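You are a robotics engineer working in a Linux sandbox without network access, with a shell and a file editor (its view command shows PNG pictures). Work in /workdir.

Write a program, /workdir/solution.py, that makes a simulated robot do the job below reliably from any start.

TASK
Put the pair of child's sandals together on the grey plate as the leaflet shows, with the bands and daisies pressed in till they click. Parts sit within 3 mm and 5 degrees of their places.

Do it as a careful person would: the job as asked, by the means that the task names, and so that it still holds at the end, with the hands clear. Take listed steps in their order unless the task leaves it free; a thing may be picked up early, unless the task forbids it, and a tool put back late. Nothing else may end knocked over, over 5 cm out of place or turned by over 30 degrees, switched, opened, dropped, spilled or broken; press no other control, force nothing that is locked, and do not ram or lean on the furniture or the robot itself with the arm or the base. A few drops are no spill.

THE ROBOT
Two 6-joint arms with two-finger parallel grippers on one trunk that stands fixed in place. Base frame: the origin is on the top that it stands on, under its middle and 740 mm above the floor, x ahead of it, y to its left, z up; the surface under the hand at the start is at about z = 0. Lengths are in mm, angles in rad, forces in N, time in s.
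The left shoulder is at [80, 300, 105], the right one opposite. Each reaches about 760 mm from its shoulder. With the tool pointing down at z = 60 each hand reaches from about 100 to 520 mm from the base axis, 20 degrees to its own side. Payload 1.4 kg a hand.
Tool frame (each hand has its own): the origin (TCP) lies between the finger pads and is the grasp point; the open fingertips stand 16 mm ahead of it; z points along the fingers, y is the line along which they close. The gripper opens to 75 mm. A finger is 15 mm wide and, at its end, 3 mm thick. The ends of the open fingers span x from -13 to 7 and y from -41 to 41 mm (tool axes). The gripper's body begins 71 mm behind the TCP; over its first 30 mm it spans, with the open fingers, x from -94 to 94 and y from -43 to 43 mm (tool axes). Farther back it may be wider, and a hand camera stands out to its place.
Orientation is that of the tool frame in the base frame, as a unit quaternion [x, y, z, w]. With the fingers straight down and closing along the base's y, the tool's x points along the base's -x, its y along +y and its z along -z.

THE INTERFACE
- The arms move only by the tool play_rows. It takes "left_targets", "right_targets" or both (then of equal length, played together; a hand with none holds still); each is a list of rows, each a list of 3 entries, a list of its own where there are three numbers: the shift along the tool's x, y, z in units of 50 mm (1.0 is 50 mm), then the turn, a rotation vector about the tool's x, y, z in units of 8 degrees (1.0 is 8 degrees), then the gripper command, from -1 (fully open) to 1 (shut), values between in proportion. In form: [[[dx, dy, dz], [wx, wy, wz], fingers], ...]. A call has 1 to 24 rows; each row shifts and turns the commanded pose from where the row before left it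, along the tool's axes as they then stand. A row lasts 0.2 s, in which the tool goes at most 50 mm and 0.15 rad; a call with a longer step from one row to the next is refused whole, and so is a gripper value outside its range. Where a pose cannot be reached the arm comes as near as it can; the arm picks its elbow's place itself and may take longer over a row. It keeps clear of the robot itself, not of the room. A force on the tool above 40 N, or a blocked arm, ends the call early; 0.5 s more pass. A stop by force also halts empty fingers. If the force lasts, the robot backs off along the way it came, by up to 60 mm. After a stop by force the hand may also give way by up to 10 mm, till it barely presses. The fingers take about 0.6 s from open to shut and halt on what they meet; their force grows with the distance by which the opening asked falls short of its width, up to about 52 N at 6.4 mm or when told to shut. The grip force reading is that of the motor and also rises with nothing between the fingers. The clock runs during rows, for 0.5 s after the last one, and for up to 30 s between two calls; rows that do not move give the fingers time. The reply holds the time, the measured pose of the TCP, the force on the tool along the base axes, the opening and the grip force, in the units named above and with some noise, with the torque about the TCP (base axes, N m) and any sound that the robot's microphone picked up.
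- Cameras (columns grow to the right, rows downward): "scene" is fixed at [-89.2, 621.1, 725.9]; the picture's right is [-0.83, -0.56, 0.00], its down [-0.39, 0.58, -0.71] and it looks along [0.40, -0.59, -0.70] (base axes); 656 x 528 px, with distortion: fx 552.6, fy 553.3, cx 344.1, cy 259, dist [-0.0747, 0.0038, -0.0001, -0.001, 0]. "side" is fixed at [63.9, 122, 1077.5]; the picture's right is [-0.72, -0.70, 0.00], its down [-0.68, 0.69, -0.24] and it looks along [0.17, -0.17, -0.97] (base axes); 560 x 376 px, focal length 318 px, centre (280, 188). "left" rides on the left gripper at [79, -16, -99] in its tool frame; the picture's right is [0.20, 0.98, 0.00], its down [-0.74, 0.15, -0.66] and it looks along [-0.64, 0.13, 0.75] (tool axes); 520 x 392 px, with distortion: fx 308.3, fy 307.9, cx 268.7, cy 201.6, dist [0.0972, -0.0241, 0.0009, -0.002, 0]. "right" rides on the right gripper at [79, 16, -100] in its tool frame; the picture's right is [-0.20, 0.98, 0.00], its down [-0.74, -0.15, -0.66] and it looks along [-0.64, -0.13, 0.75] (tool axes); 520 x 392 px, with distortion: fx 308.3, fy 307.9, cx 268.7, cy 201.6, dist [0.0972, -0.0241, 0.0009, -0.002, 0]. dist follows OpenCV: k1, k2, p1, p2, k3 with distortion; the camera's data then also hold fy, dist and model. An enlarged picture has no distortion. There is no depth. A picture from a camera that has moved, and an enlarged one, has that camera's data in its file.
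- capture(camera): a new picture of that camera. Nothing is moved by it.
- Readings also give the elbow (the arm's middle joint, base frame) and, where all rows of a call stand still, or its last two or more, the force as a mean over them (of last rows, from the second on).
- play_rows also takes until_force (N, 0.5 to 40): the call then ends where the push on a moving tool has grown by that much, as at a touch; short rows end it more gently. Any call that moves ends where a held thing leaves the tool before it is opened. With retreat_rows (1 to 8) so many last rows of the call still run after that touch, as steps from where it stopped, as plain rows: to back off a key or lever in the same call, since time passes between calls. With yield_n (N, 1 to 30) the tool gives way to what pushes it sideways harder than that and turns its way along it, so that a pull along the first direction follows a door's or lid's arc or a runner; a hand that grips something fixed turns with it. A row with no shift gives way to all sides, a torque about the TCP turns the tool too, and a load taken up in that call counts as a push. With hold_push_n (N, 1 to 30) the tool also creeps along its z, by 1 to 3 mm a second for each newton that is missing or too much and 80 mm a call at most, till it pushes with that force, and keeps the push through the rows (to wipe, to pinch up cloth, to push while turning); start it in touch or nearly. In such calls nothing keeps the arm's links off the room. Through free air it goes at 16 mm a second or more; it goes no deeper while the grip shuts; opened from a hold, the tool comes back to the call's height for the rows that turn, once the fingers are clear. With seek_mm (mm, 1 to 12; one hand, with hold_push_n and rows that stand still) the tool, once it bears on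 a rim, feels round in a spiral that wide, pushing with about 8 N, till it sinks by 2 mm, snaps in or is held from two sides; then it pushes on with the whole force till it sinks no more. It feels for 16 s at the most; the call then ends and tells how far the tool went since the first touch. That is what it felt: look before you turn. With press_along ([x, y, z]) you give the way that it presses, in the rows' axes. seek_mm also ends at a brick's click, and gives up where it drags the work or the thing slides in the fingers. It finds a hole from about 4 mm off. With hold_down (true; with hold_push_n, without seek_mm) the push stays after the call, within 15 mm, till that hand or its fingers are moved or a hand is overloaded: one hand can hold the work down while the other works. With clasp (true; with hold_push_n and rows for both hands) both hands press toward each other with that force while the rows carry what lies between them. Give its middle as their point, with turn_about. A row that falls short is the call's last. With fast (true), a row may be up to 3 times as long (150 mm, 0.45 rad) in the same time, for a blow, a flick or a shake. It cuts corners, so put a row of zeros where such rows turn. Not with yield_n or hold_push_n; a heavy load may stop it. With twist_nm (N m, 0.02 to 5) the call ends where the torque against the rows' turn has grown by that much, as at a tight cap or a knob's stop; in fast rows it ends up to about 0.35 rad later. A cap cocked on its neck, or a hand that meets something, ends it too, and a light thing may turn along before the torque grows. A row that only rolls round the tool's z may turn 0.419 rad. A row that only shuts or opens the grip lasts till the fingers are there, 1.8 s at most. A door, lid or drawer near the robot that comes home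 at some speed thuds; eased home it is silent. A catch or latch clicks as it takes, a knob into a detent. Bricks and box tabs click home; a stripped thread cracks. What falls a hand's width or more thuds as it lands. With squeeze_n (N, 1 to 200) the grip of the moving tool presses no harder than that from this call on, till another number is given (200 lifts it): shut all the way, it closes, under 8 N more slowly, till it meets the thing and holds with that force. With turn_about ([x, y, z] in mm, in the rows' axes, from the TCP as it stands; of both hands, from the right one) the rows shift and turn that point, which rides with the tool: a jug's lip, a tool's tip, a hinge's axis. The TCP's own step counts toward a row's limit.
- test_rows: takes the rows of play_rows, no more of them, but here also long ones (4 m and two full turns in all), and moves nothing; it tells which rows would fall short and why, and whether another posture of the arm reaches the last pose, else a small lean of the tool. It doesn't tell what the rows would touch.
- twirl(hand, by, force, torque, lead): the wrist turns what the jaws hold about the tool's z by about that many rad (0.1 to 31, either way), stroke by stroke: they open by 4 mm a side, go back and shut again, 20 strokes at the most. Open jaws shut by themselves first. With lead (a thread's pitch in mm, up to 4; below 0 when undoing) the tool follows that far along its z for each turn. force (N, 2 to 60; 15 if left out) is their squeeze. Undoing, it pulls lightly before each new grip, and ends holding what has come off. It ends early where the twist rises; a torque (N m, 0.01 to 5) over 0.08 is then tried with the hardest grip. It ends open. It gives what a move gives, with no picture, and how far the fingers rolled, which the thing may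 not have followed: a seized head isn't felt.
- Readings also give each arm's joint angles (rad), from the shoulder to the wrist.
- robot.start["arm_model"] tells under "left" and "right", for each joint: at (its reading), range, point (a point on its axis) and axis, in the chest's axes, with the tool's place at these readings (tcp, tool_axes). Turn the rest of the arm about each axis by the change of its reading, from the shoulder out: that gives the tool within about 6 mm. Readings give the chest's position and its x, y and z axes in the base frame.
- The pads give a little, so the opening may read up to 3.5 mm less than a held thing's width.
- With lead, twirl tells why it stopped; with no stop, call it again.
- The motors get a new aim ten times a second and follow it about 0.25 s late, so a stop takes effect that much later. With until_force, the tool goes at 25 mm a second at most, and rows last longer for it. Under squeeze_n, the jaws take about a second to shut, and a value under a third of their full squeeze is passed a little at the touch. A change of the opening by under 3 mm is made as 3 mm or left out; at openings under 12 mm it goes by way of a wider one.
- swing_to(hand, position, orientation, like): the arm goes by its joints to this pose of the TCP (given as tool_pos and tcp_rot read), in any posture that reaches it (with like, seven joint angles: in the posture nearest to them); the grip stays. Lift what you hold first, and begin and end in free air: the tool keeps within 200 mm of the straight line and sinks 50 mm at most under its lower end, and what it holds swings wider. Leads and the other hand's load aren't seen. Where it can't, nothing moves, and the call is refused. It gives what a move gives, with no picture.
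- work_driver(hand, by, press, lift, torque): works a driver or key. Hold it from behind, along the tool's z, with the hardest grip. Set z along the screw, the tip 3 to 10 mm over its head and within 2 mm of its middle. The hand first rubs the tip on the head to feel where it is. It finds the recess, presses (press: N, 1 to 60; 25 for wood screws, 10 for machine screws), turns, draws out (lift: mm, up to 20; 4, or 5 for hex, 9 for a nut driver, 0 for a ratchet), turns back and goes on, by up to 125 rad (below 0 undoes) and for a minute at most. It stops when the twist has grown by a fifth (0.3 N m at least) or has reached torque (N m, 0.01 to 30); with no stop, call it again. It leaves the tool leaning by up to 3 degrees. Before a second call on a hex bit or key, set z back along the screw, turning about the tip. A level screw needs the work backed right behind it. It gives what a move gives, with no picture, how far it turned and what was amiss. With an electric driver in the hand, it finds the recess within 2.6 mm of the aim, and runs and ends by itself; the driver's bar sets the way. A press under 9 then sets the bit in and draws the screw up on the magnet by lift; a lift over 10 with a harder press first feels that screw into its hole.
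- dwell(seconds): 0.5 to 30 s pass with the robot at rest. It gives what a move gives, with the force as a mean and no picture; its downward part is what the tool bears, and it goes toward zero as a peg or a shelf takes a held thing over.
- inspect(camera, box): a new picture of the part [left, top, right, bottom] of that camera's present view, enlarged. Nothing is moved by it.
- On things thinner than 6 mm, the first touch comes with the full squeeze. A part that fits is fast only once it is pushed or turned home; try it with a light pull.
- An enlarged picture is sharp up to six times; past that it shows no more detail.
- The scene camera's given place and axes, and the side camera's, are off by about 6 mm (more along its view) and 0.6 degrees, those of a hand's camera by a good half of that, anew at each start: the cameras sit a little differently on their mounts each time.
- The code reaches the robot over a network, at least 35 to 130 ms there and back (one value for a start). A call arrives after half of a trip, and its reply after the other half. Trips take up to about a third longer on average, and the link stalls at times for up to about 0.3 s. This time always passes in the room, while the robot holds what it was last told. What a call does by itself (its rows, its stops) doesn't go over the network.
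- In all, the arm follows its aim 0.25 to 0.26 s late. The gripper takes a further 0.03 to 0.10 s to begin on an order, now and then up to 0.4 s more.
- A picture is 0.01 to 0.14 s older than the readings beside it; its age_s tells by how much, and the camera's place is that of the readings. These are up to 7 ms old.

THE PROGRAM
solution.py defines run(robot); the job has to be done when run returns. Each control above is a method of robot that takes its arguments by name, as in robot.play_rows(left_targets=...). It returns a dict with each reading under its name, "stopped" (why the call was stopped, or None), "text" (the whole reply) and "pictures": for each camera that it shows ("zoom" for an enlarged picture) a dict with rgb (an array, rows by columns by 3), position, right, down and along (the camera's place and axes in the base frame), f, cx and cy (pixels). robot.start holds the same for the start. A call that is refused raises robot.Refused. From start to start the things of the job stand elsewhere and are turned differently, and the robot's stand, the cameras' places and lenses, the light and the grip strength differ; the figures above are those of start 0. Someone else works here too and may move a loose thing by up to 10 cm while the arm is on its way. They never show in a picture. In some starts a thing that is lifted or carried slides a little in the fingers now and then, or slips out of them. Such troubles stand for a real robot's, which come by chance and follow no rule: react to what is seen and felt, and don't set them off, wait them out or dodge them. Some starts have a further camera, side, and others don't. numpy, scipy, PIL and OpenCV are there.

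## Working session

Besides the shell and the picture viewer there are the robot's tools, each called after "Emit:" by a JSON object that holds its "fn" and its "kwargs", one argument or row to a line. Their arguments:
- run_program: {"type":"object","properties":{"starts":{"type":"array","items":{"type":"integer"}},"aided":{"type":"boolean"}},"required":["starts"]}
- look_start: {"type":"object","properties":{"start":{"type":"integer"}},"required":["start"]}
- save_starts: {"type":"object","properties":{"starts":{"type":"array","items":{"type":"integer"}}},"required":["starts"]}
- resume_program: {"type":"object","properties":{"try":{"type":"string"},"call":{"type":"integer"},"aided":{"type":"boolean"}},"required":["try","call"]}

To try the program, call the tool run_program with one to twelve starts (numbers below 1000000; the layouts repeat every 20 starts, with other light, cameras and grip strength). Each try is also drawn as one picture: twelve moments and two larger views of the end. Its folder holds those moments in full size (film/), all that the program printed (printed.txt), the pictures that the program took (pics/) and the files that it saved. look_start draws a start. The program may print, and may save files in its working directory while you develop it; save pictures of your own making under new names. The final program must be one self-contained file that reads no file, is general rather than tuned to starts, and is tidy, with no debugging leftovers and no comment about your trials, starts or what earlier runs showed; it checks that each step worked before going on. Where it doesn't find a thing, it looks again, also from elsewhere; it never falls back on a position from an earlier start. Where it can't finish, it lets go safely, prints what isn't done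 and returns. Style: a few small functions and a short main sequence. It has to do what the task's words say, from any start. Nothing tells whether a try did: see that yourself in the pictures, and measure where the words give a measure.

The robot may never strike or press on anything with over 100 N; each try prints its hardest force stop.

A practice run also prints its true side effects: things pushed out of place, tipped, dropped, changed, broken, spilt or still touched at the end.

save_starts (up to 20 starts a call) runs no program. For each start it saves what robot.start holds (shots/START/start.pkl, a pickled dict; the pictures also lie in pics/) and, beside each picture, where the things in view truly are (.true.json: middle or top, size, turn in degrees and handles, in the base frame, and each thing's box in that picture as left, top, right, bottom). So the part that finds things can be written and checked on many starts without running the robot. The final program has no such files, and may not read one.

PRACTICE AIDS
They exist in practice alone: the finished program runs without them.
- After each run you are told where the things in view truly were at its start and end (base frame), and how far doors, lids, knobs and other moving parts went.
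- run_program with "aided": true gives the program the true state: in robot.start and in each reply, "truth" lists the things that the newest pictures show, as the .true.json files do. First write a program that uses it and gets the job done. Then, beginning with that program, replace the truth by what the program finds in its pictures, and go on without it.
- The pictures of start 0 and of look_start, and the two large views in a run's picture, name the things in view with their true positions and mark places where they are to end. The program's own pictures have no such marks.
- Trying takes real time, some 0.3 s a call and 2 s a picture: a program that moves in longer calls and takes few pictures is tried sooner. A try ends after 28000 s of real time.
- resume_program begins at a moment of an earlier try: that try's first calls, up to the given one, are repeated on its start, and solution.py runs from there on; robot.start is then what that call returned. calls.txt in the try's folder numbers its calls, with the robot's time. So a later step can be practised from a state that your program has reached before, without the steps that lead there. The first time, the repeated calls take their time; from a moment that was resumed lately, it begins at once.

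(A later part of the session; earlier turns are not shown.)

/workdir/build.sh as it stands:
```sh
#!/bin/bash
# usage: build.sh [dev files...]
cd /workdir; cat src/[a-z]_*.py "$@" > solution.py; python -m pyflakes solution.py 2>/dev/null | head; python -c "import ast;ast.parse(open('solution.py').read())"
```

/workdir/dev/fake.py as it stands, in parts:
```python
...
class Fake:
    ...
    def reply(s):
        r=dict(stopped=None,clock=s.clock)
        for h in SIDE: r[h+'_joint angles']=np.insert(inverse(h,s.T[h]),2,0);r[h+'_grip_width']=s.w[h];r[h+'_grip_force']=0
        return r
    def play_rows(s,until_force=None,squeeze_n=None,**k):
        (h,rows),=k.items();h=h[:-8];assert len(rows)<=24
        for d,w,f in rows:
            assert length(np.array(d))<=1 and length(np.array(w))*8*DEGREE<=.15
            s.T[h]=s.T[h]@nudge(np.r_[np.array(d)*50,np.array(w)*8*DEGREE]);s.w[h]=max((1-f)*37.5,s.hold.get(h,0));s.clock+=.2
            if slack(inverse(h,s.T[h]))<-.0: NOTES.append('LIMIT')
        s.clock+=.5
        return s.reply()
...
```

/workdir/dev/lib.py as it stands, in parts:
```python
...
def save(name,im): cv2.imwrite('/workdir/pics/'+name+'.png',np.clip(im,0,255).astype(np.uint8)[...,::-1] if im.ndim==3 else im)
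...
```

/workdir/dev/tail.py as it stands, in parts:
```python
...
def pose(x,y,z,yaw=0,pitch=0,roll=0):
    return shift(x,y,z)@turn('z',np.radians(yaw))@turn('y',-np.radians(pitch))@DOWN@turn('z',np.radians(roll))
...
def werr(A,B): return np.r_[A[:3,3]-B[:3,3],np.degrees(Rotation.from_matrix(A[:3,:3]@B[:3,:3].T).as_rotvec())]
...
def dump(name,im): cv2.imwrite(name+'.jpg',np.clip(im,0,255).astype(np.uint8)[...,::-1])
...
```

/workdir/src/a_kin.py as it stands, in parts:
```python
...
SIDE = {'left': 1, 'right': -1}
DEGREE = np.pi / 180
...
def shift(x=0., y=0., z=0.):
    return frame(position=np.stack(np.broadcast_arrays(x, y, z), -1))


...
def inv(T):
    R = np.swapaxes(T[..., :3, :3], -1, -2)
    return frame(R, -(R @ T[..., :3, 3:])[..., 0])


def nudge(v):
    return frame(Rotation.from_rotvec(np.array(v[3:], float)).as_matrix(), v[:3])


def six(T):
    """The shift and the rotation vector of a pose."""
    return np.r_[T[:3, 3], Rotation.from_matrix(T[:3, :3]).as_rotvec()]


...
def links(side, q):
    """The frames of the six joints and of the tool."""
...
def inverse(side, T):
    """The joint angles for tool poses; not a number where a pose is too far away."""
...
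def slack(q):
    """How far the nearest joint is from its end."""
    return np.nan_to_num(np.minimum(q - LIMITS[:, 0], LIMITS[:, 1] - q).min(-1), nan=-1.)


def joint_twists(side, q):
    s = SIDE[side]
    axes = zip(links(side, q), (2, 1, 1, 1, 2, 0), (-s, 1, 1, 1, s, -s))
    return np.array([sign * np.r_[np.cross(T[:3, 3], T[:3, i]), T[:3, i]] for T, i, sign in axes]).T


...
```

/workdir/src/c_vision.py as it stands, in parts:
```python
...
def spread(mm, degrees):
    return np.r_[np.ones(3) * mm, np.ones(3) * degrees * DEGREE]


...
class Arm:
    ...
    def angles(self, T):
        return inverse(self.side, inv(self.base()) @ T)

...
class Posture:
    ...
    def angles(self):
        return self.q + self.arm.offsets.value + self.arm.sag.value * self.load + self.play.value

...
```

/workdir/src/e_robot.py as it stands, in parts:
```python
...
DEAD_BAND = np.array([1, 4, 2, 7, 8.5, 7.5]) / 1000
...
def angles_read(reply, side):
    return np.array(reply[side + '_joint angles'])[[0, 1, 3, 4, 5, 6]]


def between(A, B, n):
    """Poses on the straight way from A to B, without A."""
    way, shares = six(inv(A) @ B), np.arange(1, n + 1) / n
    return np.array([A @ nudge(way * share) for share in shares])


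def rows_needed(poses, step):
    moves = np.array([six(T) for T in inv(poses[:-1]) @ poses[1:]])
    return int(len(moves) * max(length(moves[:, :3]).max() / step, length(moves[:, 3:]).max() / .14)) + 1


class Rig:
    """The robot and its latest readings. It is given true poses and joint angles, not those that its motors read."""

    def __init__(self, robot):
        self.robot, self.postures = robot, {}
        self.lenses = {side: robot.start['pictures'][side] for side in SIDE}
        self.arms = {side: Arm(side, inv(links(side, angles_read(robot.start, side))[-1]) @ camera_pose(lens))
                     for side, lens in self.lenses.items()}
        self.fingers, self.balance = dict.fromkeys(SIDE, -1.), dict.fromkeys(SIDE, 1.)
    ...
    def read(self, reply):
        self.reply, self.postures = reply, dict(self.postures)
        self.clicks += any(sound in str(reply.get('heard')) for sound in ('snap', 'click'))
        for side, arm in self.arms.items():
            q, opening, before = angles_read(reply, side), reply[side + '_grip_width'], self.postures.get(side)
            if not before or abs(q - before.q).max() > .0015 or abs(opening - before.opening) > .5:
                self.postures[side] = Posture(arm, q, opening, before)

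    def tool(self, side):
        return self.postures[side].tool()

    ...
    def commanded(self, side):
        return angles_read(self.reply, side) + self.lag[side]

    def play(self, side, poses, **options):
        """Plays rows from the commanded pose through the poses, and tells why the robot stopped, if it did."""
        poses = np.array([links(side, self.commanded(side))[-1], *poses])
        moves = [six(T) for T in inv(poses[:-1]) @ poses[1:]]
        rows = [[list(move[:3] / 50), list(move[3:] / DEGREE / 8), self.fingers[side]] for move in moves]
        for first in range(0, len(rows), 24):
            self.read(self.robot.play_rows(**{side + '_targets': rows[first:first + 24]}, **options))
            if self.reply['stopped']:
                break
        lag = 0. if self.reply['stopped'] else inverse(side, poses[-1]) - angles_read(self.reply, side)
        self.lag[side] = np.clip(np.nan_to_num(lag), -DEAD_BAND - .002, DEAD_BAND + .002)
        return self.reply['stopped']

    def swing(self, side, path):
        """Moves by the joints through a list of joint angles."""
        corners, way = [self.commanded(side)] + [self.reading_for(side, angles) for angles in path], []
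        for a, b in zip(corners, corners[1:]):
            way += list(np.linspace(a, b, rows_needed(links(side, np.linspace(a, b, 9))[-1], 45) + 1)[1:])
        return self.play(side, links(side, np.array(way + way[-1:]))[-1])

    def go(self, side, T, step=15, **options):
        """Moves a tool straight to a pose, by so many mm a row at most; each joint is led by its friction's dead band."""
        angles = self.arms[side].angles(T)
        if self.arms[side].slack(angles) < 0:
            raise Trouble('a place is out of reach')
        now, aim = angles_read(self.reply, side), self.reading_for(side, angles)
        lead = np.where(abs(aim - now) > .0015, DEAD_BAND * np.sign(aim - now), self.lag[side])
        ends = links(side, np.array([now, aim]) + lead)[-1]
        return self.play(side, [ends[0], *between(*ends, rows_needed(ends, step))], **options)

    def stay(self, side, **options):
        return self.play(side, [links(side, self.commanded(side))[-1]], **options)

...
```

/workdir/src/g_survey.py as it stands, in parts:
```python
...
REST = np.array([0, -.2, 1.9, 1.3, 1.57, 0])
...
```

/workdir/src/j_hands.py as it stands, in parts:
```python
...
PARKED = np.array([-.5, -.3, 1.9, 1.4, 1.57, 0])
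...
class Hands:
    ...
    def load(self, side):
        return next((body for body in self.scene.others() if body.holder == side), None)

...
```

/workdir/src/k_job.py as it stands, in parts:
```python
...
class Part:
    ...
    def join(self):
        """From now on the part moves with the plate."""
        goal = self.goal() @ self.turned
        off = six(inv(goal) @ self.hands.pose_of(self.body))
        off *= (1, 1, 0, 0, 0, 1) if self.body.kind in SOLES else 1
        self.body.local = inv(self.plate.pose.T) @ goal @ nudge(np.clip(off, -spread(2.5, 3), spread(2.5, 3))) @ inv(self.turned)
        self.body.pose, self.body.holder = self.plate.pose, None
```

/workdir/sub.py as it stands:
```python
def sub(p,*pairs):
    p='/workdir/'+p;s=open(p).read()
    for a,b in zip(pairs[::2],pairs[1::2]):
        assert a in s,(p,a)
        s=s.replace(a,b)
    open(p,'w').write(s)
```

```bash
cd /workdir; cat > dev/e7.py <<'E'
def run(robot):
    rig=Rig(robot);L=[]
    h='left';C=pose(300,40,150,-30,10)
    rig.swing(h,[REST]);rig.swing(h,[inverse(h,C)])
    q=inverse(h,C);sign=np.array([1,-1,1,-1,1,1.])
    def rows(P,**k):
        moves=[six(T) for T in inv(P[:-1])@P[1:]]
        rig.read(robot.play_rows(left_targets=[[list(m[:3]/50),list(m[3:]/DEGREE/8),-1] for m in moves],**k))
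    for cfg in [(1,1,0),(1,4,0),(1,12,0),(3,12,0),(8,12,0),(1,12,1),(1,0,0),(1,.1,0)]:
        n,d,uf=cfg;sign=-sign
        for i in range(25):
            e=sign*(d if i else 30)*1e-3
            rows(links(h,np.linspace(q,q+e,n+1))[-1],**(dict(until_force=30) if uf else {}));q=q+e
            L.append((cfg,q.copy(),angles_read(rig.reply,h),rig.reply['clock']))
    pickle.dump(L,open('L.pkl','wb'))
E
./build.sh dev/tail.py dev/e7.py
```

```text
(no output)
```

Emit:
{"fn": "run_program", "kwargs": {
  "starts": [0],
  "aided": true
}}

```text
start 0: the program ran to its end; ended at 206 s after 202 calls; force stops 0; side effects: none; picture: runs/026_start0/film.png
truly, at the start (base frame, mm): sandal assembly plate middle [310.0, -40.0, 8.0], turned -90.0 degrees; left sandal tread middle [277.0, 95.0, 25.0], turned 23.0 degrees; left cork platform middle [301.0, 240.0, 23.0], turned 5.0 degrees; left footbed middle [293.0, 340.0, 19.0], turned 5.0 degrees; right sandal tread middle [285.0, -170.0, 29.0], turned 142.0 degrees; right cork platform middle [303.0, -322.0, 23.0], turned 0.0 degrees; right footbed middle [303.0, -422.0, 19.0], turned 0.0 degrees; instep band middle [553.0, 379.0, 8.0], turned -93.0 degrees; middle band middle [487.0, 151.0, 32.0], turned 5.0 degrees; left toe band middle [585.0, 272.0, 8.0], turned 119.0 degrees; daisy stud middle [434.0, 274.0, 15.0], turned -36.0 degrees; instep band middle [485.0, -379.0, 19.0], turned -74.0 degrees; middle band middle [481.0, -218.0, 32.0], turned 0.0 degrees; right toe band middle [563.0, -312.0, 8.0], turned 92.0 degrees; daisy stud middle [439.0, -245.0, 15.0], turned -131.0 degrees; right sandal parts board middle [345.0, -323.0, 11.0], turned -90.0 degrees
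truly, at the end (base frame, mm): sandal assembly plate middle [310.0, -40.0, 8.0], turned -90.0 degrees; left sandal tread middle [277.0, 95.0, 25.0], turned 23.0 degrees; left cork platform middle [301.0, 240.0, 23.0], turned 5.0 degrees; left footbed middle [293.0, 340.0, 19.0], turned 5.0 degrees; right sandal tread middle [285.0, -170.0, 29.0], turned 142.0 degrees; right cork platform middle [303.0, -322.0, 23.0], turned 0.0 degrees; right footbed middle [303.0, -422.0, 19.0], turned 0.0 degrees; instep band middle [553.0, 379.0, 8.0], turned -93.0 degrees; middle band middle [487.0, 151.0, 32.0], turned 5.0 degrees; left toe band middle [585.0, 272.0, 8.0], turned 119.0 degrees; daisy stud middle [434.0, 274.0, 15.0], turned -36.0 degrees; instep band middle [485.0, -379.0, 19.0], turned -74.0 degrees; middle band middle [481.0, -218.0, 32.0], turned 0.0 degrees; right toe band middle [563.0, -312.0, 8.0], turned 92.0 degrees; daisy stud middle [439.0, -245.0, 15.0], turned -131.0 degrees; right sandal parts board middle [345.0, -323.0, 11.0], turned -90.0 degrees
```

```bash
cd /workdir/dev; cat > w4.py <<'E'
from lib import *
L=pickle.load(open(sorted(glob.glob('/workdir/runs/*/L.pkl'))[-1],'rb'))
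import matplotlib
E
cat > w4.py <<'E'
from lib import *
L=pickle.load(open(sorted(glob.glob('/workdir/runs/*/L.pkl'))[-1],'rb'))
im=np.full((900,1700,3),255,np.uint8);prev=None
for k in range(0,len(L),25):
    X=L[k:k+25];E=np.array([werr(links('left',m)[-1],links('left',c)[-1]) for _,c,m,_ in X]);Q=np.array([m-c for _,c,m,_ in X])*1e3
    print(X[0][0],'sd',E.std(0),'diff sd',np.diff(E,axis=0).std(0),'joint diff',np.diff(Q,axis=0).std(0).round(1),'dt',round(X[5][3]-X[4][3],2))
    for j in range(6):
        cv2.polylines(im,[np.c_[(k+np.arange(25))*8+20,75+150*j-E[:,j]*(12 if j<3 else 40)].astype(np.int32)],False,(0,0,0))
save('m',im)
E
python w4.py
```

```text
(1, 1, 0) sd [0.44 0.48 0.43 0.09 0.12 0.11] diff sd [0.52 0.43 0.4  0.08 0.13 0.09] joint diff [2.  2.  3.2 1.9 2.4 2. ] dt 0.8
(1, 4, 0) sd [0.41 0.47 0.37 0.12 0.13 0.06] diff sd [0.47 0.7  0.57 0.17 0.2  0.07] joint diff [2.6 4.  4.8 2.9 3.8 1.7] dt 0.8
(1, 12, 0) sd [0.76 0.63 0.47 0.19 0.25 0.14] diff sd [0.8  0.64 0.47 0.16 0.24 0.15] joint diff [2.9 5.  6.9 5.  3.2 3.7] dt 0.8
(3, 12, 0) sd [0.87 0.66 0.77 0.24 0.11 0.15] diff sd [0.65 0.6  0.65 0.13 0.14 0.15] joint diff [1.5 4.  5.  3.6 1.8 3.2] dt 1.2
(8, 12, 0) sd [1.29 2.19 0.85 0.17 0.14 0.13] diff sd [0.74 0.73 0.59 0.1  0.2  0.17] joint diff [2.9 4.  6.8 4.8 3.1 2.9] dt 2.1
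(1, 12, 1) sd [0.62 0.71 0.53 0.15 0.14 0.13] diff sd [0.69 0.79 0.63 0.14 0.21 0.19] joint diff [2.7 3.6 5.  3.7 3.6 3.3] dt 0.8
(1, 0, 0) sd [0.11 0.1  0.34 0.04 0.06 0.04] diff sd [0.13 0.11 0.15 0.02 0.02 0.04] joint diff [0.4 0.4 0.2 0.2 0.4 0.6] dt 0.8
(1, 0.1, 0) sd [0.32 0.35 0.46 0.04 0.08 0.1 ] diff sd [0.35 0.29 0.26 0.04 0.06 0.06] joint diff [1.  0.9 1.2 0.6 0.9 1.2] dt 0.8
```

View /workdir/pics/m.png

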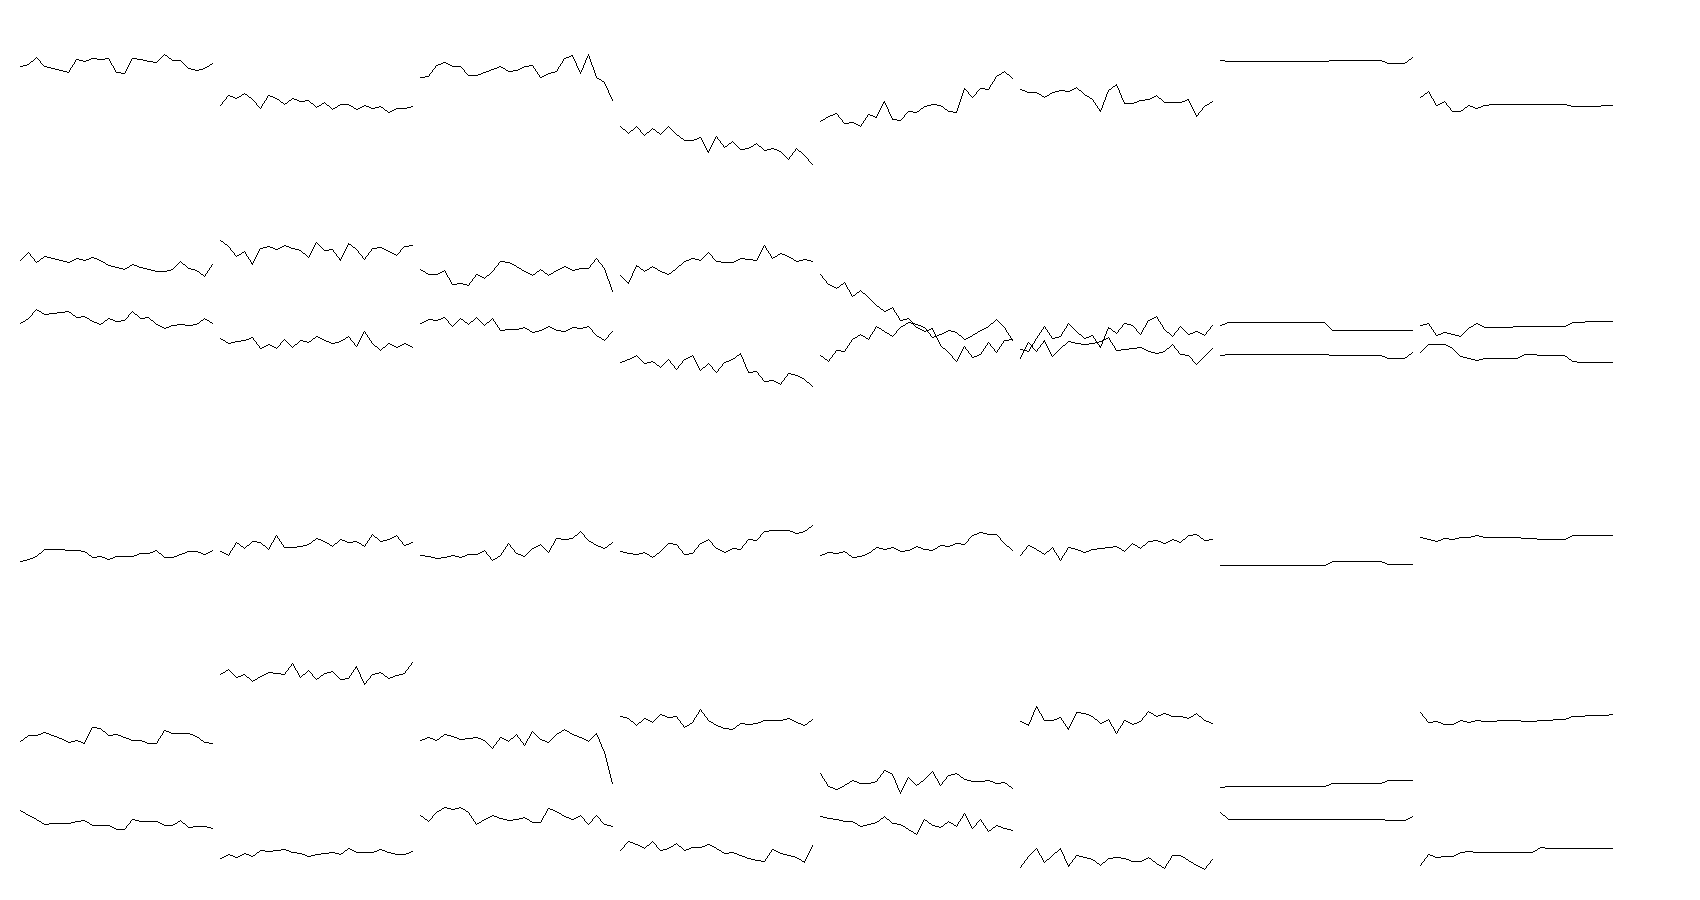

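```bash
cd /workdir; python - <<'E'
from sub import sub
sub('src/e_robot.py',"""        lag = 0. if self.reply['stopped'] else inverse(side, poses[-1]) - angles_read(self.reply, side)
        self.lag[side] = np.clip(np.nan_to_num(lag), -DEAD_BAND - .002, DEAD_BAND + .002)
        return self.reply['stopped']
""","""        self.lag[side] = np.zeros(6) if self.reply['stopped'] else lag_after(inverse(side, poses), angles_read(self.reply, side))
        return self.reply['stopped']
""","""class Rig:""","""def lag_after(commands, reading):
    \"\"\"How far each joint's command lies ahead of its reading, held back by friction, after it followed these commands.\"\"\"
    commands = np.nan_to_num(commands - reading)
    expected = commands[0].clip(-DEAD_BAND, DEAD_BAND) if len(commands) < 4 else 0
    for step in np.diff(commands, axis=0):
        expected = np.clip(expected + step, -DEAD_BAND, DEAD_BAND)
    return expected + np.clip(commands[-1] - expected, -.004, .004) * 2 / len(commands)


class Rig:""")
E
cat > dev/e8.py <<'E'
def run(robot):
    rig=Rig(robot);L=[];rng=np.random.default_rng(0)
    play=rig.play
    def logged(side,poses,**k):
        c=rig.commanded(side);m=angles_read(rig.reply,side);r=play(side,poses,**k)
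        L.append((side,np.array([c,*inverse(side,np.array(poses))]),m,angles_read(rig.reply,side),TAG[0]));return r
    rig.play=logged;TAG=['']
    for n in range(24):
        h='left' if n%2 else 'right';TAG[0]='swing'
        rig.swing(h,[PARKED+rng.normal(0,.1,6)*[1,1,1,0,1,1]])
        C=pose(rng.uniform(260,380),SIDE[h]*rng.uniform(0,80),130,rng.uniform(-20,20),rng.uniform(-5,20))
        rig.swing(h,[rig.arms[h].angles(shift(z=24)@C)]);rig.stay(h);E=[]
        for z in (11,4,3.5,3,3,-4):
            C=C@nudge(rng.normal(0,1,6)*spread(.4,.15)*(z>0));TAG[0]=z
            rig.go(h,shift(z=z)@C,15);E.append(werr(rig.tool(h),shift(z=z)@C)[:3]);TAG[0]='stay'
            if z==11: rig.stay(h)
        print(h,*np.round(E,1))
        L.append(np.array(E))
        TAG[0]='swing';rig.swing(h,[PARKED])
    E=np.array([l for l in L if isinstance(l,np.ndarray)]);print(np.sqrt((E**2).mean(0)),E.mean(0))
    pickle.dump(L,open('L.pkl','wb'))
E
./build.sh dev/tail.py dev/e8.py
```

```text
(no output)
```

Emit:
{"fn": "run_program", "kwargs": {
  "starts": [3],
  "aided": true
}}

```text
start 3: the program crashed; ended at 17 s after 12 calls; force stops 0; side effects: none; picture: runs/027_start3/film.png
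truly, at the start (base frame, mm): sandal assembly plate middle [311.0, 77.0, 8.0], turned -87.0 degrees; left sandal tread middle [235.0, 227.0, 25.0], turned -17.0 degrees; left cork platform middle [323.0, 357.0, 23.0], turned 0.0 degrees; left footbed middle [323.0, 457.0, 19.0], turned 0.0 degrees; right sandal tread middle [282.0, -75.0, 27.0], turned 18.0 degrees; right cork platform middle [321.0, -207.0, 23.0], turned 0.0 degrees; right footbed middle [321.0, -307.0, 19.0], turned 0.0 degrees; instep band middle [533.0, 436.0, 13.0], turned -152.0 degrees; middle band middle [501.0, 253.0, 32.0], turned 0.0 degrees; left toe band middle [507.0, 352.0, 20.0], turned -77.0 degrees; daisy stud middle [450.0, 308.0, 21.0], turned -90.0 degrees; instep band middle [520.0, -395.0, 8.0], turned 123.0 degrees; middle band middle [499.0, -102.0, 32.0], turned 0.0 degrees; right toe band middle [499.0, -212.0, 31.0], turned 0.0 degrees; daisy stud middle [455.0, -248.0, 15.0], turned 154.0 degrees; left sandal parts board middle [365.0, 358.0, 11.0], turned -90.0 degrees
truly, at the end (base frame, mm): sandal assembly plate middle [311.0, 77.0, 8.0], turned -87.0 degrees; left sandal tread middle [235.0, 227.0, 25.0], turned -17.0 degrees; left cork platform middle [323.0, 357.0, 23.0], turned 0.0 degrees; left footbed middle [323.0, 457.0, 19.0], turned 0.0 degrees; right sandal tread middle [282.0, -75.0, 27.0], turned 18.0 degrees; right cork platform middle [321.0, -207.0, 23.0], turned 0.0 degrees; right footbed middle [321.0, -307.0, 19.0], turned 0.0 degrees; instep band middle [533.0, 436.0, 13.0], turned -152.0 degrees; middle band middle [501.0, 253.0, 32.0], turned 0.0 degrees; left toe band middle [507.0, 352.0, 20.0], turned -77.0 degrees; daisy stud middle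 [450.0, 308.0, 21.0], turned -90.0 degrees; instep band middle [520.0, -395.0, 8.0], turned 123.0 degrees; middle band middle [499.0, -102.0, 32.0], turned 0.0 degrees; right toe band middle [499.0, -212.0, 31.0], turned 0.0 degrees; daisy stud middle [455.0, -248.0, 15.0], turned 154.0 degrees; left sandal parts board middle [365.0, 358.0, 11.0], turned -90.0 degrees
right [-4.1 -2.1 -0.6] [-0.1 -0.  -0.6] [-0.6  0.7  0.7] [-0.  -0.   0.1] [ 1.9  0.7 -1.3] [-0.8 -0.6 -1.6]
  r = _umath_linalg.det(a, signature=signature)
Traceback (most recent call last):
  File "solution.py", line 1897, in run
    rig.swing(h,[rig.arms[h].angles(shift(z=24)@C)]);rig.stay(h);E=[]
    ~~~~~~~~~^^^^^^^^^^^^^^^^^^^^^^^^^^^^^^^^^^^^^^^
  File "solution.py", line 1000, in swing
    way += list(np.linspace(a, b, rows_needed(links(side, np.linspace(a, b, 9))[-1], 45) + 1)[1:])
                                  ~~~~~~~~~~~^^^^^^^^^^^^^^^^^^^^^^^^^^^^^^^^^^^^^^^^^^^
  File "solution.py", line 939, in rows_needed
    moves = np.array([six(T) for T in inv(poses[:-1]) @ poses[1:]])
                      ~~~^^^
  File "solution.py", line 49, in six
    return np.r_[T[:3, 3], Rotation.from_matrix(T[:3, :3]).as_rotvec()]
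                           ~~~~~~~~~~~~~~~~~~~~^^^^^^^^^^^
  File "scipy/spatial/transform/_rotation.pyx", line 1159, in scipy.spatial.transform._rotation.Rotation.from_matrix
numpy.linalg.LinAlgError: SVD did not converge
```

```bash
cd /workdir; python - <<'E'
from sub import sub
sub('dev/e8.py',"""        rig.swing(h,[rig.arms[h].angles(shift(z=24)@C)])""","""        while slack(inverse(h,shift(z=24)@C))<.08: C=pose(rng.uniform(260,380),SIDE[h]*rng.uniform(0,80),100,rng.uniform(-20,20),rng.uniform(-5,20))
        rig.swing(h,[rig.arms[h].angles(shift(z=24)@C)])""",",130,",",100,","print(h,*np.round(E,1))","pass")
E
./build.sh dev/tail.py dev/e8.py
```

```text
(no output)
```

Emit:
{"fn": "run_program", "kwargs": {
  "starts": [3],
  "aided": true
}}

```text
start 3: the program ran to its end; ended at 359 s after 264 calls; force stops 0; side effects: none; picture: runs/028_start3/film.png
truly, at the start (base frame, mm): sandal assembly plate middle [311.0, 77.0, 8.0], turned -87.0 degrees; left sandal tread middle [235.0, 227.0, 25.0], turned -17.0 degrees; left cork platform middle [323.0, 357.0, 23.0], turned 0.0 degrees; left footbed middle [323.0, 457.0, 19.0], turned 0.0 degrees; right sandal tread middle [282.0, -75.0, 27.0], turned 18.0 degrees; right cork platform middle [321.0, -207.0, 23.0], turned 0.0 degrees; right footbed middle [321.0, -307.0, 19.0], turned 0.0 degrees; instep band middle [533.0, 436.0, 13.0], turned -152.0 degrees; middle band middle [501.0, 253.0, 32.0], turned 0.0 degrees; left toe band middle [507.0, 352.0, 20.0], turned -77.0 degrees; daisy stud middle [450.0, 308.0, 21.0], turned -90.0 degrees; instep band middle [520.0, -395.0, 8.0], turned 123.0 degrees; middle band middle [499.0, -102.0, 32.0], turned 0.0 degrees;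 right toe band middle [499.0, -212.0, 31.0], turned 0.0 degrees; daisy stud middle [455.0, -248.0, 15.0], turned 154.0 degrees; left sandal parts board middle [365.0, 358.0, 11.0], turned -90.0 degrees
truly, at the end (base frame, mm): sandal assembly plate middle [311.0, 77.0, 8.0], turned -87.0 degrees; left sandal tread middle [235.0, 227.0, 25.0], turned -17.0 degrees; left cork platform middle [323.0, 357.0, 23.0], turned 0.0 degrees; left footbed middle [323.0, 457.0, 19.0], turned 0.0 degrees; right sandal tread middle [282.0, -75.0, 27.0], turned 18.0 degrees; right cork platform middle [321.0, -207.0, 23.0], turned 0.0 degrees; right footbed middle [321.0, -307.0, 19.0], turned 0.0 degrees; instep band middle [533.0, 436.0, 13.0], turned -152.0 degrees; middle band middle [501.0, 253.0, 32.0], turned 0.0 degrees; left toe band middle [507.0, 352.0, 20.0], turned -77.0 degrees; daisy stud middle [450.0, 308.0, 21.0], turned -90.0 degrees; instep band middle [520.0, -395.0, 8.0], turned 123.0 degrees; middle band middle [499.0, -102.0, 32.0], turned 0.0 degrees; right toe band middle [499.0, -212.0, 31.0], turned 0.0 degrees; daisy stud middle [455.0, -248.0, 15.0], turned 154.0 degrees; left sandal parts board middle [365.0, 358.0, 11.0], turned -90.0 degrees
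[[1.87 1.86 1.39]
 [1.23 1.02 1.21]
 [1.31 1.61 1.19]
 [1.25 1.09 1.  ]
 [1.   0.86 1.04]
 [0.87 0.82 1.51]] [[-1.07  0.19  0.11]
 [ 0.01 -0.1  -0.48]
 [ 1.06  0.15 -0.18]
 [ 0.7   0.21 -0.34]
 [ 0.32  0.24 -0.13]
 [-0.37  0.02  0.44]]
```

```bash
cd /workdir/dev; cat > w5.py <<'E'
from lib import *
np.set_printoptions(linewidth=220)
L=[l for l in pickle.load(open('/workdir/runs/028_start3/L.pkl','rb')) if isinstance(l,tuple)]
for h in ['left']:
    X=[l for l in L if l[0]==h];C=X[0][2].copy()
    for s,c,m0,m1,tag in X[:46]:
        dc=c[-1]-c[0];C=C+dc
        f=lambda v:' '.join('%4d'%np.clip(x,-999,999) for x in np.round(v*1e3))
        print('%5s %2d'%(tag,len(c)-1),'dc',f(dc),'| dm',f(m1-m0),'| C-m',f(C-m1),'| est',f(c[0]-m0))
E
python w5.py
```

```text
swing  7 dc -354 -537  736   33   46 -133 | dm -352 -537  733   35   40 -125 | C-m   -2    0    3   -2    6   -8 | est    0    0    0    0    0    0
swing 13 dc  999  541 -791 -131   37  652 | dm  999  527 -771 -133   39  633 | C-m    2   14  -17   -1    4   12 | est   -1   -3    2    6    8   -8
swing  1 dc    0    0    0    0    0    0 | dm    0    0    0    0    2    2 | C-m    2   14  -17   -1    2   10 | est    1    5   -3   -6    8    8
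   11  2 dc    1    6   48  -50    0   15 | dm    2    9   38  -35    1   12 | C-m    1   11   -7  -16    0   13 | est    1    5   -3   -6    6    6
 stay  1 dc    0    0    0    0    0    0 | dm    0    0    2   -8    0    2 | C-m    1   11   -9   -8    0   11 | est    1    2    5  -10    5    9
    4  2 dc   -3    1   27  -35  -16    3 | dm   -4    0   28  -35   -3    2 | C-m    2   11  -10   -7  -12   12 | est    1    2    3   -2    5    7
  3.5  2 dc   -1   -8    5    0   -5   -1 | dm    2    3   -7   -4    0    3 | C-m   -1    1    2   -3  -18    8 | est    1    2    2   -4   -8    8
    3  2 dc   -2    0    7   13   -4  -19 | dm   -4   -5   23    2   -9   -2 | C-m    1    6  -14    8  -13   -8 | est   -2   -7    5    0  -11    4
    3  2 dc   -3   -1  -10   -1   -3   -4 | dm   -1    0  -18    4    0   -1 | C-m   -1    4   -6    3  -17  -12 | est    0   -2   -1    9   -7  -10
   -4  2 dc   -1   -1   38  -44    0   -3 | dm   -2    0   37  -25   -3   -9 | C-m    1    3   -5  -16  -14   -6 | est   -2   -3    1    4  -10  -10
swing 13 dc -999 -725  489  238  -50 -525 | dm -999 -724  490  222  -56 -524 | C-m    3    2   -6   -1   -8   -6 | est   -1   -4    2  -10   -7   -4
swing  3 dc -188  -12  -82   -2  -18   13 | dm -180  -14  -75   -2  -10    5 | C-m   -4    4  -13    0  -12    5 | est   -1   -4    2    7   -8   -7
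swing 13 dc  999  572 -291 -304  128  381 | dm  999  570 -288 -302  112  384 | C-m   -4    6  -16   -2    4    2 | est   -3   -3   -3    0  -10    6
swing  1 dc    0    0    0    0    0    0 | dm   -4    0    2   -2   -2    0 | C-m    0    6  -18    0    6    2 | est    0    3   -3   -6    8    7
   11  2 dc    1    1   45  -47   12    7 | dm    2    2   37  -35    5    2 | C-m   -1    5  -10  -12   13    6 | est    4    3   -5   -4   10    7
 stay  1 dc    0    0    0    0    0    0 | dm    0   -2    7  -14    4    0 | C-m   -1    7  -17    2    9    6 | est    3    3    3  -10   11   10
    4  2 dc    0    3   27  -36    6    5 | dm    0    0   29  -29    8    5 | C-m   -1   10  -19   -5    8    6 | est    3    5   -4    4    7   10
  3.5  2 dc    1    1   -5   14  -18    1 | dm    2    6  -15    3   -3    2 | C-m   -2    5   -9    6   -8    6 | est    2    7   -1   -4    5    9
    3  2 dc    0  -15   22  -22   -1    0 | dm    0   -7   20  -10    0    1 | C-m   -2   -2   -7   -7   -9    4 | est    1    2    1    6   -9    8
    3  2 dc    1   -1    1    0   -1   -1 | dm    0   -2    2   -4    0    0 | C-m   -1   -2   -8   -3   -9    3 | est    1   -5    2   -6  -10    7
   -4  2 dc    1   11   25  -28    0   -1 | dm    1    3   32  -26   -2    0 | C-m   -1    6  -15   -5   -8    2 | est    2   -4    1   -2  -10    5
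swing 12 dc -999 -565  250  433 -101 -405 | dm -999 -562  242  423 -106 -391 | C-m   -1    3   -7    4   -2  -12 | est    1    4   -1   -5   -8    4
swing  4 dc -309 -110  133   -5   95  -51 | dm -303 -110  147  -10   80  -48 | C-m   -7    4  -23    6   17  -16 | est   -1   -3    3    7   -8   -8
swing 16 dc  999  805 -683 -274  104  645 | dm  999  805 -713 -248  100  616 | C-m    8    3    7  -20   21   14 | est   -3   -4    0   -4    8   -9
swing  1 dc    0    0    0    0    0    0 | dm    0    0    0    0    0    1 | C-m    8    3    7  -20   21   13 | est    1    4   -2   -7    9    8
   11  3 dc   13  -10   83  -78   10   23 | dm   18  -11  100  -84    7   25 | C-m    3    4  -10  -14   24   10 | est    1    4   -2   -7    9    7
 stay  1 dc    0    0    0    0    0    0 | dm    1    2   -4    0    3    5 | C-m    2    2   -6  -14   21    5 | est   -1   -2    0   -5   10    6
    4  2 dc   -4   11   14  -27    3  -22 | dm   -1    2   23  -30    4   -3 | C-m   -1   11  -15  -11   20  -14 | est   -2   -4    4   -5    7    1
  3.5  2 dc   -1    2  -11   18   -1   -9 | dm   -2    5  -10    0    2   -7 | C-m    0    8  -16    7   17  -15 | est   -4    5   -1   -4    7  -10
    3  2 dc   -1    8  -12   15  -18   -4 | dm   -2    2   -4    9   -4   -9 | C-m    1   14  -24   13    4  -10 | est   -2    2   -2   10    4  -10
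    3  2 dc    1    3   -9    9   -1   18 | dm    4    0   -3    5    0    3 | C-m   -2   17  -30   17    3    4 | est   -1    6   -5   10   -9   -5
   -4  2 dc   -1    3   25  -37   -1    1 | dm   -2    7   14  -15   -2    2 | C-m   -2   13  -19   -5    4    3 | est   -3    7   -5   10  -10    9
swing 14 dc -999 -704  451  384 -180 -603 | dm -999 -703  459  361 -178 -581 | C-m   -8   12  -27   18    1  -18 | est   -2    3    5  -10   -9    8
swing  2 dc   23 -143   60    3   37  -36 | dm   23 -138   56    7   21  -31 | C-m   -8    9  -23   12   20  -19 | est   -2   -3    1    8   -9   -8
swing 13 dc  999  820 -590 -133  241  999 | dm  999  817 -596 -116  234  999 | C-m    2   12  -18   -5   28    9 | est   -1   -7    4    3    8  -10
swing  1 dc    0    0    0    0    0    0 | dm    0    0   -1    0    1    3 | C-m    2   12  -17   -5   27    6 | est    2    3   -1   -8    9    8
   11  2 dc    7   -1   61  -62   10   16 | dm    7   -2   68  -54    7   16 | C-m    2   13  -23  -13   30    6 | est    2    3    0   -8    8    5
 stay  1 dc    0    0    0    0    0    0 | dm    0    0    0  -10    2    1 | C-m    2   13  -23   -3   28    5 | est    2    4   -1  -10   10    6
    4  2 dc   -5    2   18  -28  -19  -18 | dm    0    2   12  -23   -2   -1 | C-m   -3   13  -17   -8   11  -12 | est    2    4   -1    0    8    5
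  3.5  2 dc    0  -11    8   -8   19   -8 | dm   -2   -7   10  -10    4   -5 | C-m   -1    9  -19   -6   26  -15 | est   -3    4    4   -6   -9  -10
    3  2 dc    4   11   -1   17   -1    1 | dm    4    0    7    0    2   -2 | C-m   -2   21  -27   11   23  -12 | est   -1   -1    2   -3    7  -10
    3  2 dc   -4    5   -8    6  -17   -5 | dm   -4   12  -15    5   -2   -4 | C-m   -2   14  -20   11    8  -13 | est    0    7   -4   10    4   -7
   -4  2 dc    0   -9   33  -40   -1    0 | dm    2   -5   35  -25    0   -1 | C-m   -4   10  -22   -4    7  -12 | est   -1    1    1    9  -10   -8
swing 13 dc -999 -672  421  244 -265 -999 | dm -999 -683  431  229 -265 -999 | C-m    6   21  -32   11    7   -5 | est   -2   -3    0   -6  -10   -7
swing  3 dc  204  -78   84    1  -13  118 | dm  208  -75   73    7  -14  109 | C-m    2   18  -21    5   12    7 | est    0   -3    1    7   -9   -7
swing 10 dc  919  850 -732  -24   57  630 | dm  916  861 -744  -23   33  627 | C-m    5    7   -9    3   36    9 | est   -1   -5    4    1   -8    6
```

```bash
cd /workdir; python - <<'E'
from sub import sub
sub('src/e_robot.py',"way + way[-1:]","way + way[-1:] * 3","*between(*ends, rows_needed(ends, step))], **options)","*between(*ends, rows_needed(ends, step)), ends[1], ends[1]], **options)",
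"""    expected = commands[0].clip(-DEAD_BAND, DEAD_BAND) if len(commands) < 4 else 0
    for step in np.diff(commands, axis=0):
        expected = np.clip(expected + step, -DEAD_BAND, DEAD_BAND)
    return expected + np.clip(commands[-1] - expected, -.004, .004) * 2 / len(commands)
""","""    return np.clip(commands[-1], -DEAD_BAND - .002, DEAD_BAND + .002)
""")
sub('dev/e8.py',";rig.stay(h);E=[]",";E=[]","if z==11: rig.stay(h)","if z==4: rig.stay(h)")
E
./build.sh dev/tail.py dev/e8.py
```

```text
(no output)
```

Emit:
{"fn": "run_program", "kwargs": {
  "starts": [3],
  "aided": true
}}

```text
start 3: the program ran to its end; ended at 426 s after 240 calls; force stops 0; side effects: none; picture: runs/029_start3/film.png
truly, at the start (base frame, mm): sandal assembly plate middle [311.0, 77.0, 8.0], turned -87.0 degrees; left sandal tread middle [235.0, 227.0, 25.0], turned -17.0 degrees; left cork platform middle [323.0, 357.0, 23.0], turned 0.0 degrees; left footbed middle [323.0, 457.0, 19.0], turned 0.0 degrees; right sandal tread middle [282.0, -75.0, 27.0], turned 18.0 degrees; right cork platform middle [321.0, -207.0, 23.0], turned 0.0 degrees; right footbed middle [321.0, -307.0, 19.0], turned 0.0 degrees; instep band middle [533.0, 436.0, 13.0], turned -152.0 degrees; middle band middle [501.0, 253.0, 32.0], turned 0.0 degrees; left toe band middle [507.0, 352.0, 20.0], turned -77.0 degrees; daisy stud middle [450.0, 308.0, 21.0], turned -90.0 degrees; instep band middle [520.0, -395.0, 8.0], turned 123.0 degrees; middle band middle [499.0, -102.0, 32.0], turned 0.0 degrees; right toe band middle [499.0, -212.0, 31.0], turned 0.0 degrees; daisy stud middle [455.0, -248.0, 15.0], turned 154.0 degrees; left sandal parts board middle [365.0,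 358.0, 11.0], turned -90.0 degrees
truly, at the end (base frame, mm): sandal assembly plate middle [311.0, 77.0, 8.0], turned -87.0 degrees; left sandal tread middle [235.0, 227.0, 25.0], turned -17.0 degrees; left cork platform middle [323.0, 357.0, 23.0], turned 0.0 degrees; left footbed middle [323.0, 457.0, 19.0], turned 0.0 degrees; right sandal tread middle [282.0, -75.0, 27.0], turned 18.0 degrees; right cork platform middle [321.0, -207.0, 23.0], turned 0.0 degrees; right footbed middle [321.0, -307.0, 19.0], turned 0.0 degrees; instep band middle [533.0, 436.0, 13.0], turned -152.0 degrees; middle band middle [501.0, 253.0, 32.0], turned 0.0 degrees; left toe band middle [507.0, 352.0, 20.0], turned -77.0 degrees; daisy stud middle [450.0, 308.0, 21.0], turned -90.0 degrees; instep band middle [520.0, -395.0, 8.0], turned 123.0 degrees; middle band middle [499.0, -102.0, 32.0], turned 0.0 degrees; right toe band middle [499.0, -212.0, 31.0], turned 0.0 degrees; daisy stud middle [455.0, -248.0, 15.0], turned 154.0 degrees; left sandal parts board middle [365.0, 358.0, 11.0], turned -90.0 degrees
[[1.14 1.33 1.6 ]
 [1.36 1.18 1.41]
 [1.2  1.01 1.2 ]
 [0.85 0.97 0.89]
 [0.97 0.97 0.97]
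 [0.84 0.68 1.43]] [[ 0.43  0.17 -0.81]
 [ 0.47  0.24 -0.5 ]
 [ 0.24  0.18 -0.62]
 [ 0.39  0.33 -0.06]
 [ 0.26 -0.13  0.08]
 [ 0.03 -0.27 -0.43]]
```

```bash
cd /workdir/dev; cat > w6.py <<'E'
from lib import *
from scipy.optimize import least_squares
np.set_printoptions(linewidth=220)
L=[l for l in pickle.load(open('/workdir/runs/029_start3/L.pkl','rb')) if isinstance(l,tuple)]
J=[(lambda J,p:J[:3]+np.cross(J[3:].T,p).T)(joint_twists(l[0],l[3]),links(l[0],l[3])[-1][:3,3]) for l in L]
print('stay moves',np.array([l[3]-l[2] for l in L if l[4]=='stay']).std(0)*1e3)
def errors(p,mode):
    D=p[:6]*1e-3;lag={h:np.zeros(6) for h in SIDE};out=[];tags=[]
    for (h,c,m0,m1,tag),j in zip(L,J):
        g=lag[h]
        for st in np.diff(c,axis=0): g=np.clip(g+st,-D,D) if abs(st).max()>1e-6 else g
        raw=lag[h]+c[-1]-c[0]-(m1-m0);e=raw-g
        if not isinstance(tag,str): out.append(j@e);tags.append(tag)
        if mode==0: lag[h]=np.clip(raw,-D-p[6]*1e-3,D+p[6]*1e-3)
        else: lag[h]=g+(p[7] if tag=='swing' else 1 if tag=='stay' else p[6])*e
        if mode==2: lag[h]=np.clip(lag[h],-D-p[8]*1e-3,D+p[8]*1e-3)
    return np.array(out),np.array(tags)
for mode,x in ((0,[2,0,0]),(1,[.5,0,0]),(2,[.7,.2,3])):
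    p=np.r_[DEAD_BAND*1e3,x];print(mode,'before',np.sqrt((errors(p,mode)[0]**2).mean(0)))
    p=least_squares(lambda p:errors(p,mode)[0].ravel(),p,diff_step=.05,max_nfev=25).x;E,t=errors(p,mode)
    print(p,np.sqrt((E**2).mean(0)),[np.sqrt((E[t==k]**2).mean()).round(2).item() for k in (11,4,3.5,3,-4)],E[t==-4].mean(0))
E
python w6.py
```

```text
stay moves [0.   0.61 0.75 0.87 0.4  0.  ]
0 before [1.1  1.08 1.27]
[1.3  3.73 2.22 7.19 8.72 9.19 1.16 0.   0.  ] [1.08 1.07 1.24] [1.41, 1.32, 1.1, 0.94, 0.97] [-0.01  0.25  0.38]
1 before [1.03 1.03 1.27]
[0.61 2.7  1.46 6.32 7.18 5.99 0.38 0.61 0.  ] [0.83 0.86 1.05] [1.09, 0.98, 0.92, 0.77, 0.94] [0.18 0.12 0.19]
2 before [0.99 1.   1.23]
[ 0.62  2.7   1.47  6.34  7.2   6.05  0.38  0.61 16.1 ] [0.83 0.86 1.05] [1.09, 0.98, 0.92, 0.77, 0.94] [0.17 0.12 0.19]
```

```bash
cd /workdir; python - <<'E'
from sub import sub
sub('src/e_robot.py',"way + way[-1:] * 3","way","""        ends = links(side, np.array([now, aim]) + lead)[-1]
        return self.play(side, [ends[0], *between(*ends, rows_needed(ends, step)), ends[1], ends[1]], **options)""",
"""        ends = links(side, np.array([self.commanded(side), aim + lead]))[-1]
        return self.play(side, between(*ends, rows_needed(ends, step)), **options)""",
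"""        self.lag[side] = np.zeros(6) if self.reply['stopped'] else lag_after(inverse(side, poses), angles_read(self.reply, side))
        return self.reply['stopped']
""","""        stopped = self.reply['stopped']
        if not stopped:
            self.read(self.robot.play_rows(**{side + '_targets': [[[0, 0, 0], [0, 0, 0], self.fingers[side]]]}))
        self.lag[side] = np.zeros(6) if stopped else lag_after(self.lag[side], inverse(side, poses) - angles_read(self.reply, side))
        return stopped
""","""def lag_after(commands, reading):""","def lag_after(lag, commands):",
"""    commands = np.nan_to_num(commands - reading)
    return np.clip(commands[-1], -DEAD_BAND - .002, DEAD_BAND + .002)
""","""    commands = np.nan_to_num(commands)
    for step in np.diff(commands, axis=0):
        lag = np.clip(lag + step, -DEAD_BAND, DEAD_BAND)
    return lag + .4 * np.clip(commands[-1] - lag, -.015, .015)
""","(1, 4, 2, 7, 8.5, 7.5)".replace('(','[').replace(')',']'),"[.7, 3, 1.5, 6.5, 7.5, 6.5]")
sub('dev/e8.py',"if z==4: rig.stay(h)","")
E
./build.sh dev/tail.py dev/e8.py; sed -i 's/029_/030_/' dev/w6.py
```

```text
(no output)
```

Emit:
{"fn": "run_program", "kwargs": {
  "starts": [3],
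  "aided": true
}}

```text
start 3: the program ran to its end; ended at 447 s after 432 calls; force stops 0; side effects: none; picture: runs/030_start3/film.png
truly, at the start (base frame, mm): sandal assembly plate middle [311.0, 77.0, 8.0], turned -87.0 degrees; left sandal tread middle [235.0, 227.0, 25.0], turned -17.0 degrees; left cork platform middle [323.0, 357.0, 23.0], turned 0.0 degrees; left footbed middle [323.0, 457.0, 19.0], turned 0.0 degrees; right sandal tread middle [282.0, -75.0, 27.0], turned 18.0 degrees; right cork platform middle [321.0, -207.0, 23.0], turned 0.0 degrees; right footbed middle [321.0, -307.0, 19.0], turned 0.0 degrees; instep band middle [533.0, 436.0, 13.0], turned -152.0 degrees; middle band middle [501.0, 253.0, 32.0], turned 0.0 degrees; left toe band middle [507.0, 352.0, 20.0], turned -77.0 degrees; daisy stud middle [450.0, 308.0, 21.0], turned -90.0 degrees; instep band middle [520.0, -395.0, 8.0], turned 123.0 degrees; middle band middle [499.0, -102.0, 32.0], turned 0.0 degrees; right toe band middle [499.0, -212.0, 31.0], turned 0.0 degrees; daisy stud middle [455.0, -248.0, 15.0], turned 154.0 degrees; left sandal parts board middle [365.0, 358.0, 11.0], turned -90.0 degrees
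truly, at the end (base frame, mm): sandal assembly plate middle [311.0, 77.0, 8.0], turned -87.0 degrees; left sandal tread middle [235.0, 227.0, 25.0], turned -17.0 degrees; left cork platform middle [323.0, 357.0, 23.0], turned 0.0 degrees; left footbed middle [323.0, 457.0, 19.0], turned 0.0 degrees; right sandal tread middle [282.0, -75.0, 27.0], turned 18.0 degrees; right cork platform middle [321.0, -207.0, 23.0], turned 0.0 degrees; right footbed middle [321.0, -307.0, 19.0], turned 0.0 degrees; instep band middle [533.0, 436.0, 13.0], turned -152.0 degrees; middle band middle [501.0, 253.0, 32.0], turned 0.0 degrees; left toe band middle [507.0, 352.0, 20.0], turned -77.0 degrees; daisy stud middle [450.0, 308.0, 21.0], turned -90.0 degrees; instep band middle [520.0, -395.0, 8.0], turned 123.0 degrees; middle band middle [499.0, -102.0, 32.0], turned 0.0 degrees; right toe band middle [499.0, -212.0, 31.0], turned 0.0 degrees; daisy stud middle [455.0, -248.0, 15.0], turned 154.0 degrees; left sandal parts board middle [365.0, 358.0, 11.0], turned -90.0 degrees
[[1.02 1.   1.22]
 [0.95 0.64 0.96]
 [0.74 0.91 0.8 ]
 [0.66 0.7  0.92]
 [0.55 0.57 0.75]
 [0.59 0.78 1.05]] [[ 0.45  0.13 -0.05]
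 [-0.01  0.01  0.14]
 [ 0.24 -0.04 -0.01]
 [ 0.23  0.13 -0.04]
 [-0.17 -0.08 -0.06]
 [ 0.03 -0.26 -0.17]]
```

```bash
cd /workdir/dev; python w6.py 2>/dev/null
```

```text
stay moves nan
0 before [1.12 0.98 1.13]
[ 0.59  3.9   1.64  6.15  7.61 10.27  0.78  0.    0.  ] [1.02 0.95 1.11] [1.35, 0.99, 1.01, 0.87, 1.0] [0.03 0.27 0.42]
1 before [0.95 0.87 0.95]
[ 0.13  2.82  1.01  6.18  6.63 14.21  0.28  0.38  0.  ] [0.72 0.75 0.86] [0.98, 0.79, 0.77, 0.65, 0.78] [-0.02  0.19  0.08]
2 before [0.91 0.85 0.99]
[ 0.13  2.82  0.99  6.19  6.61 10.96  0.28  0.37 13.02] [0.72 0.75 0.86] [0.98, 0.79, 0.77, 0.65, 0.78] [-0.02  0.19  0.08]
```

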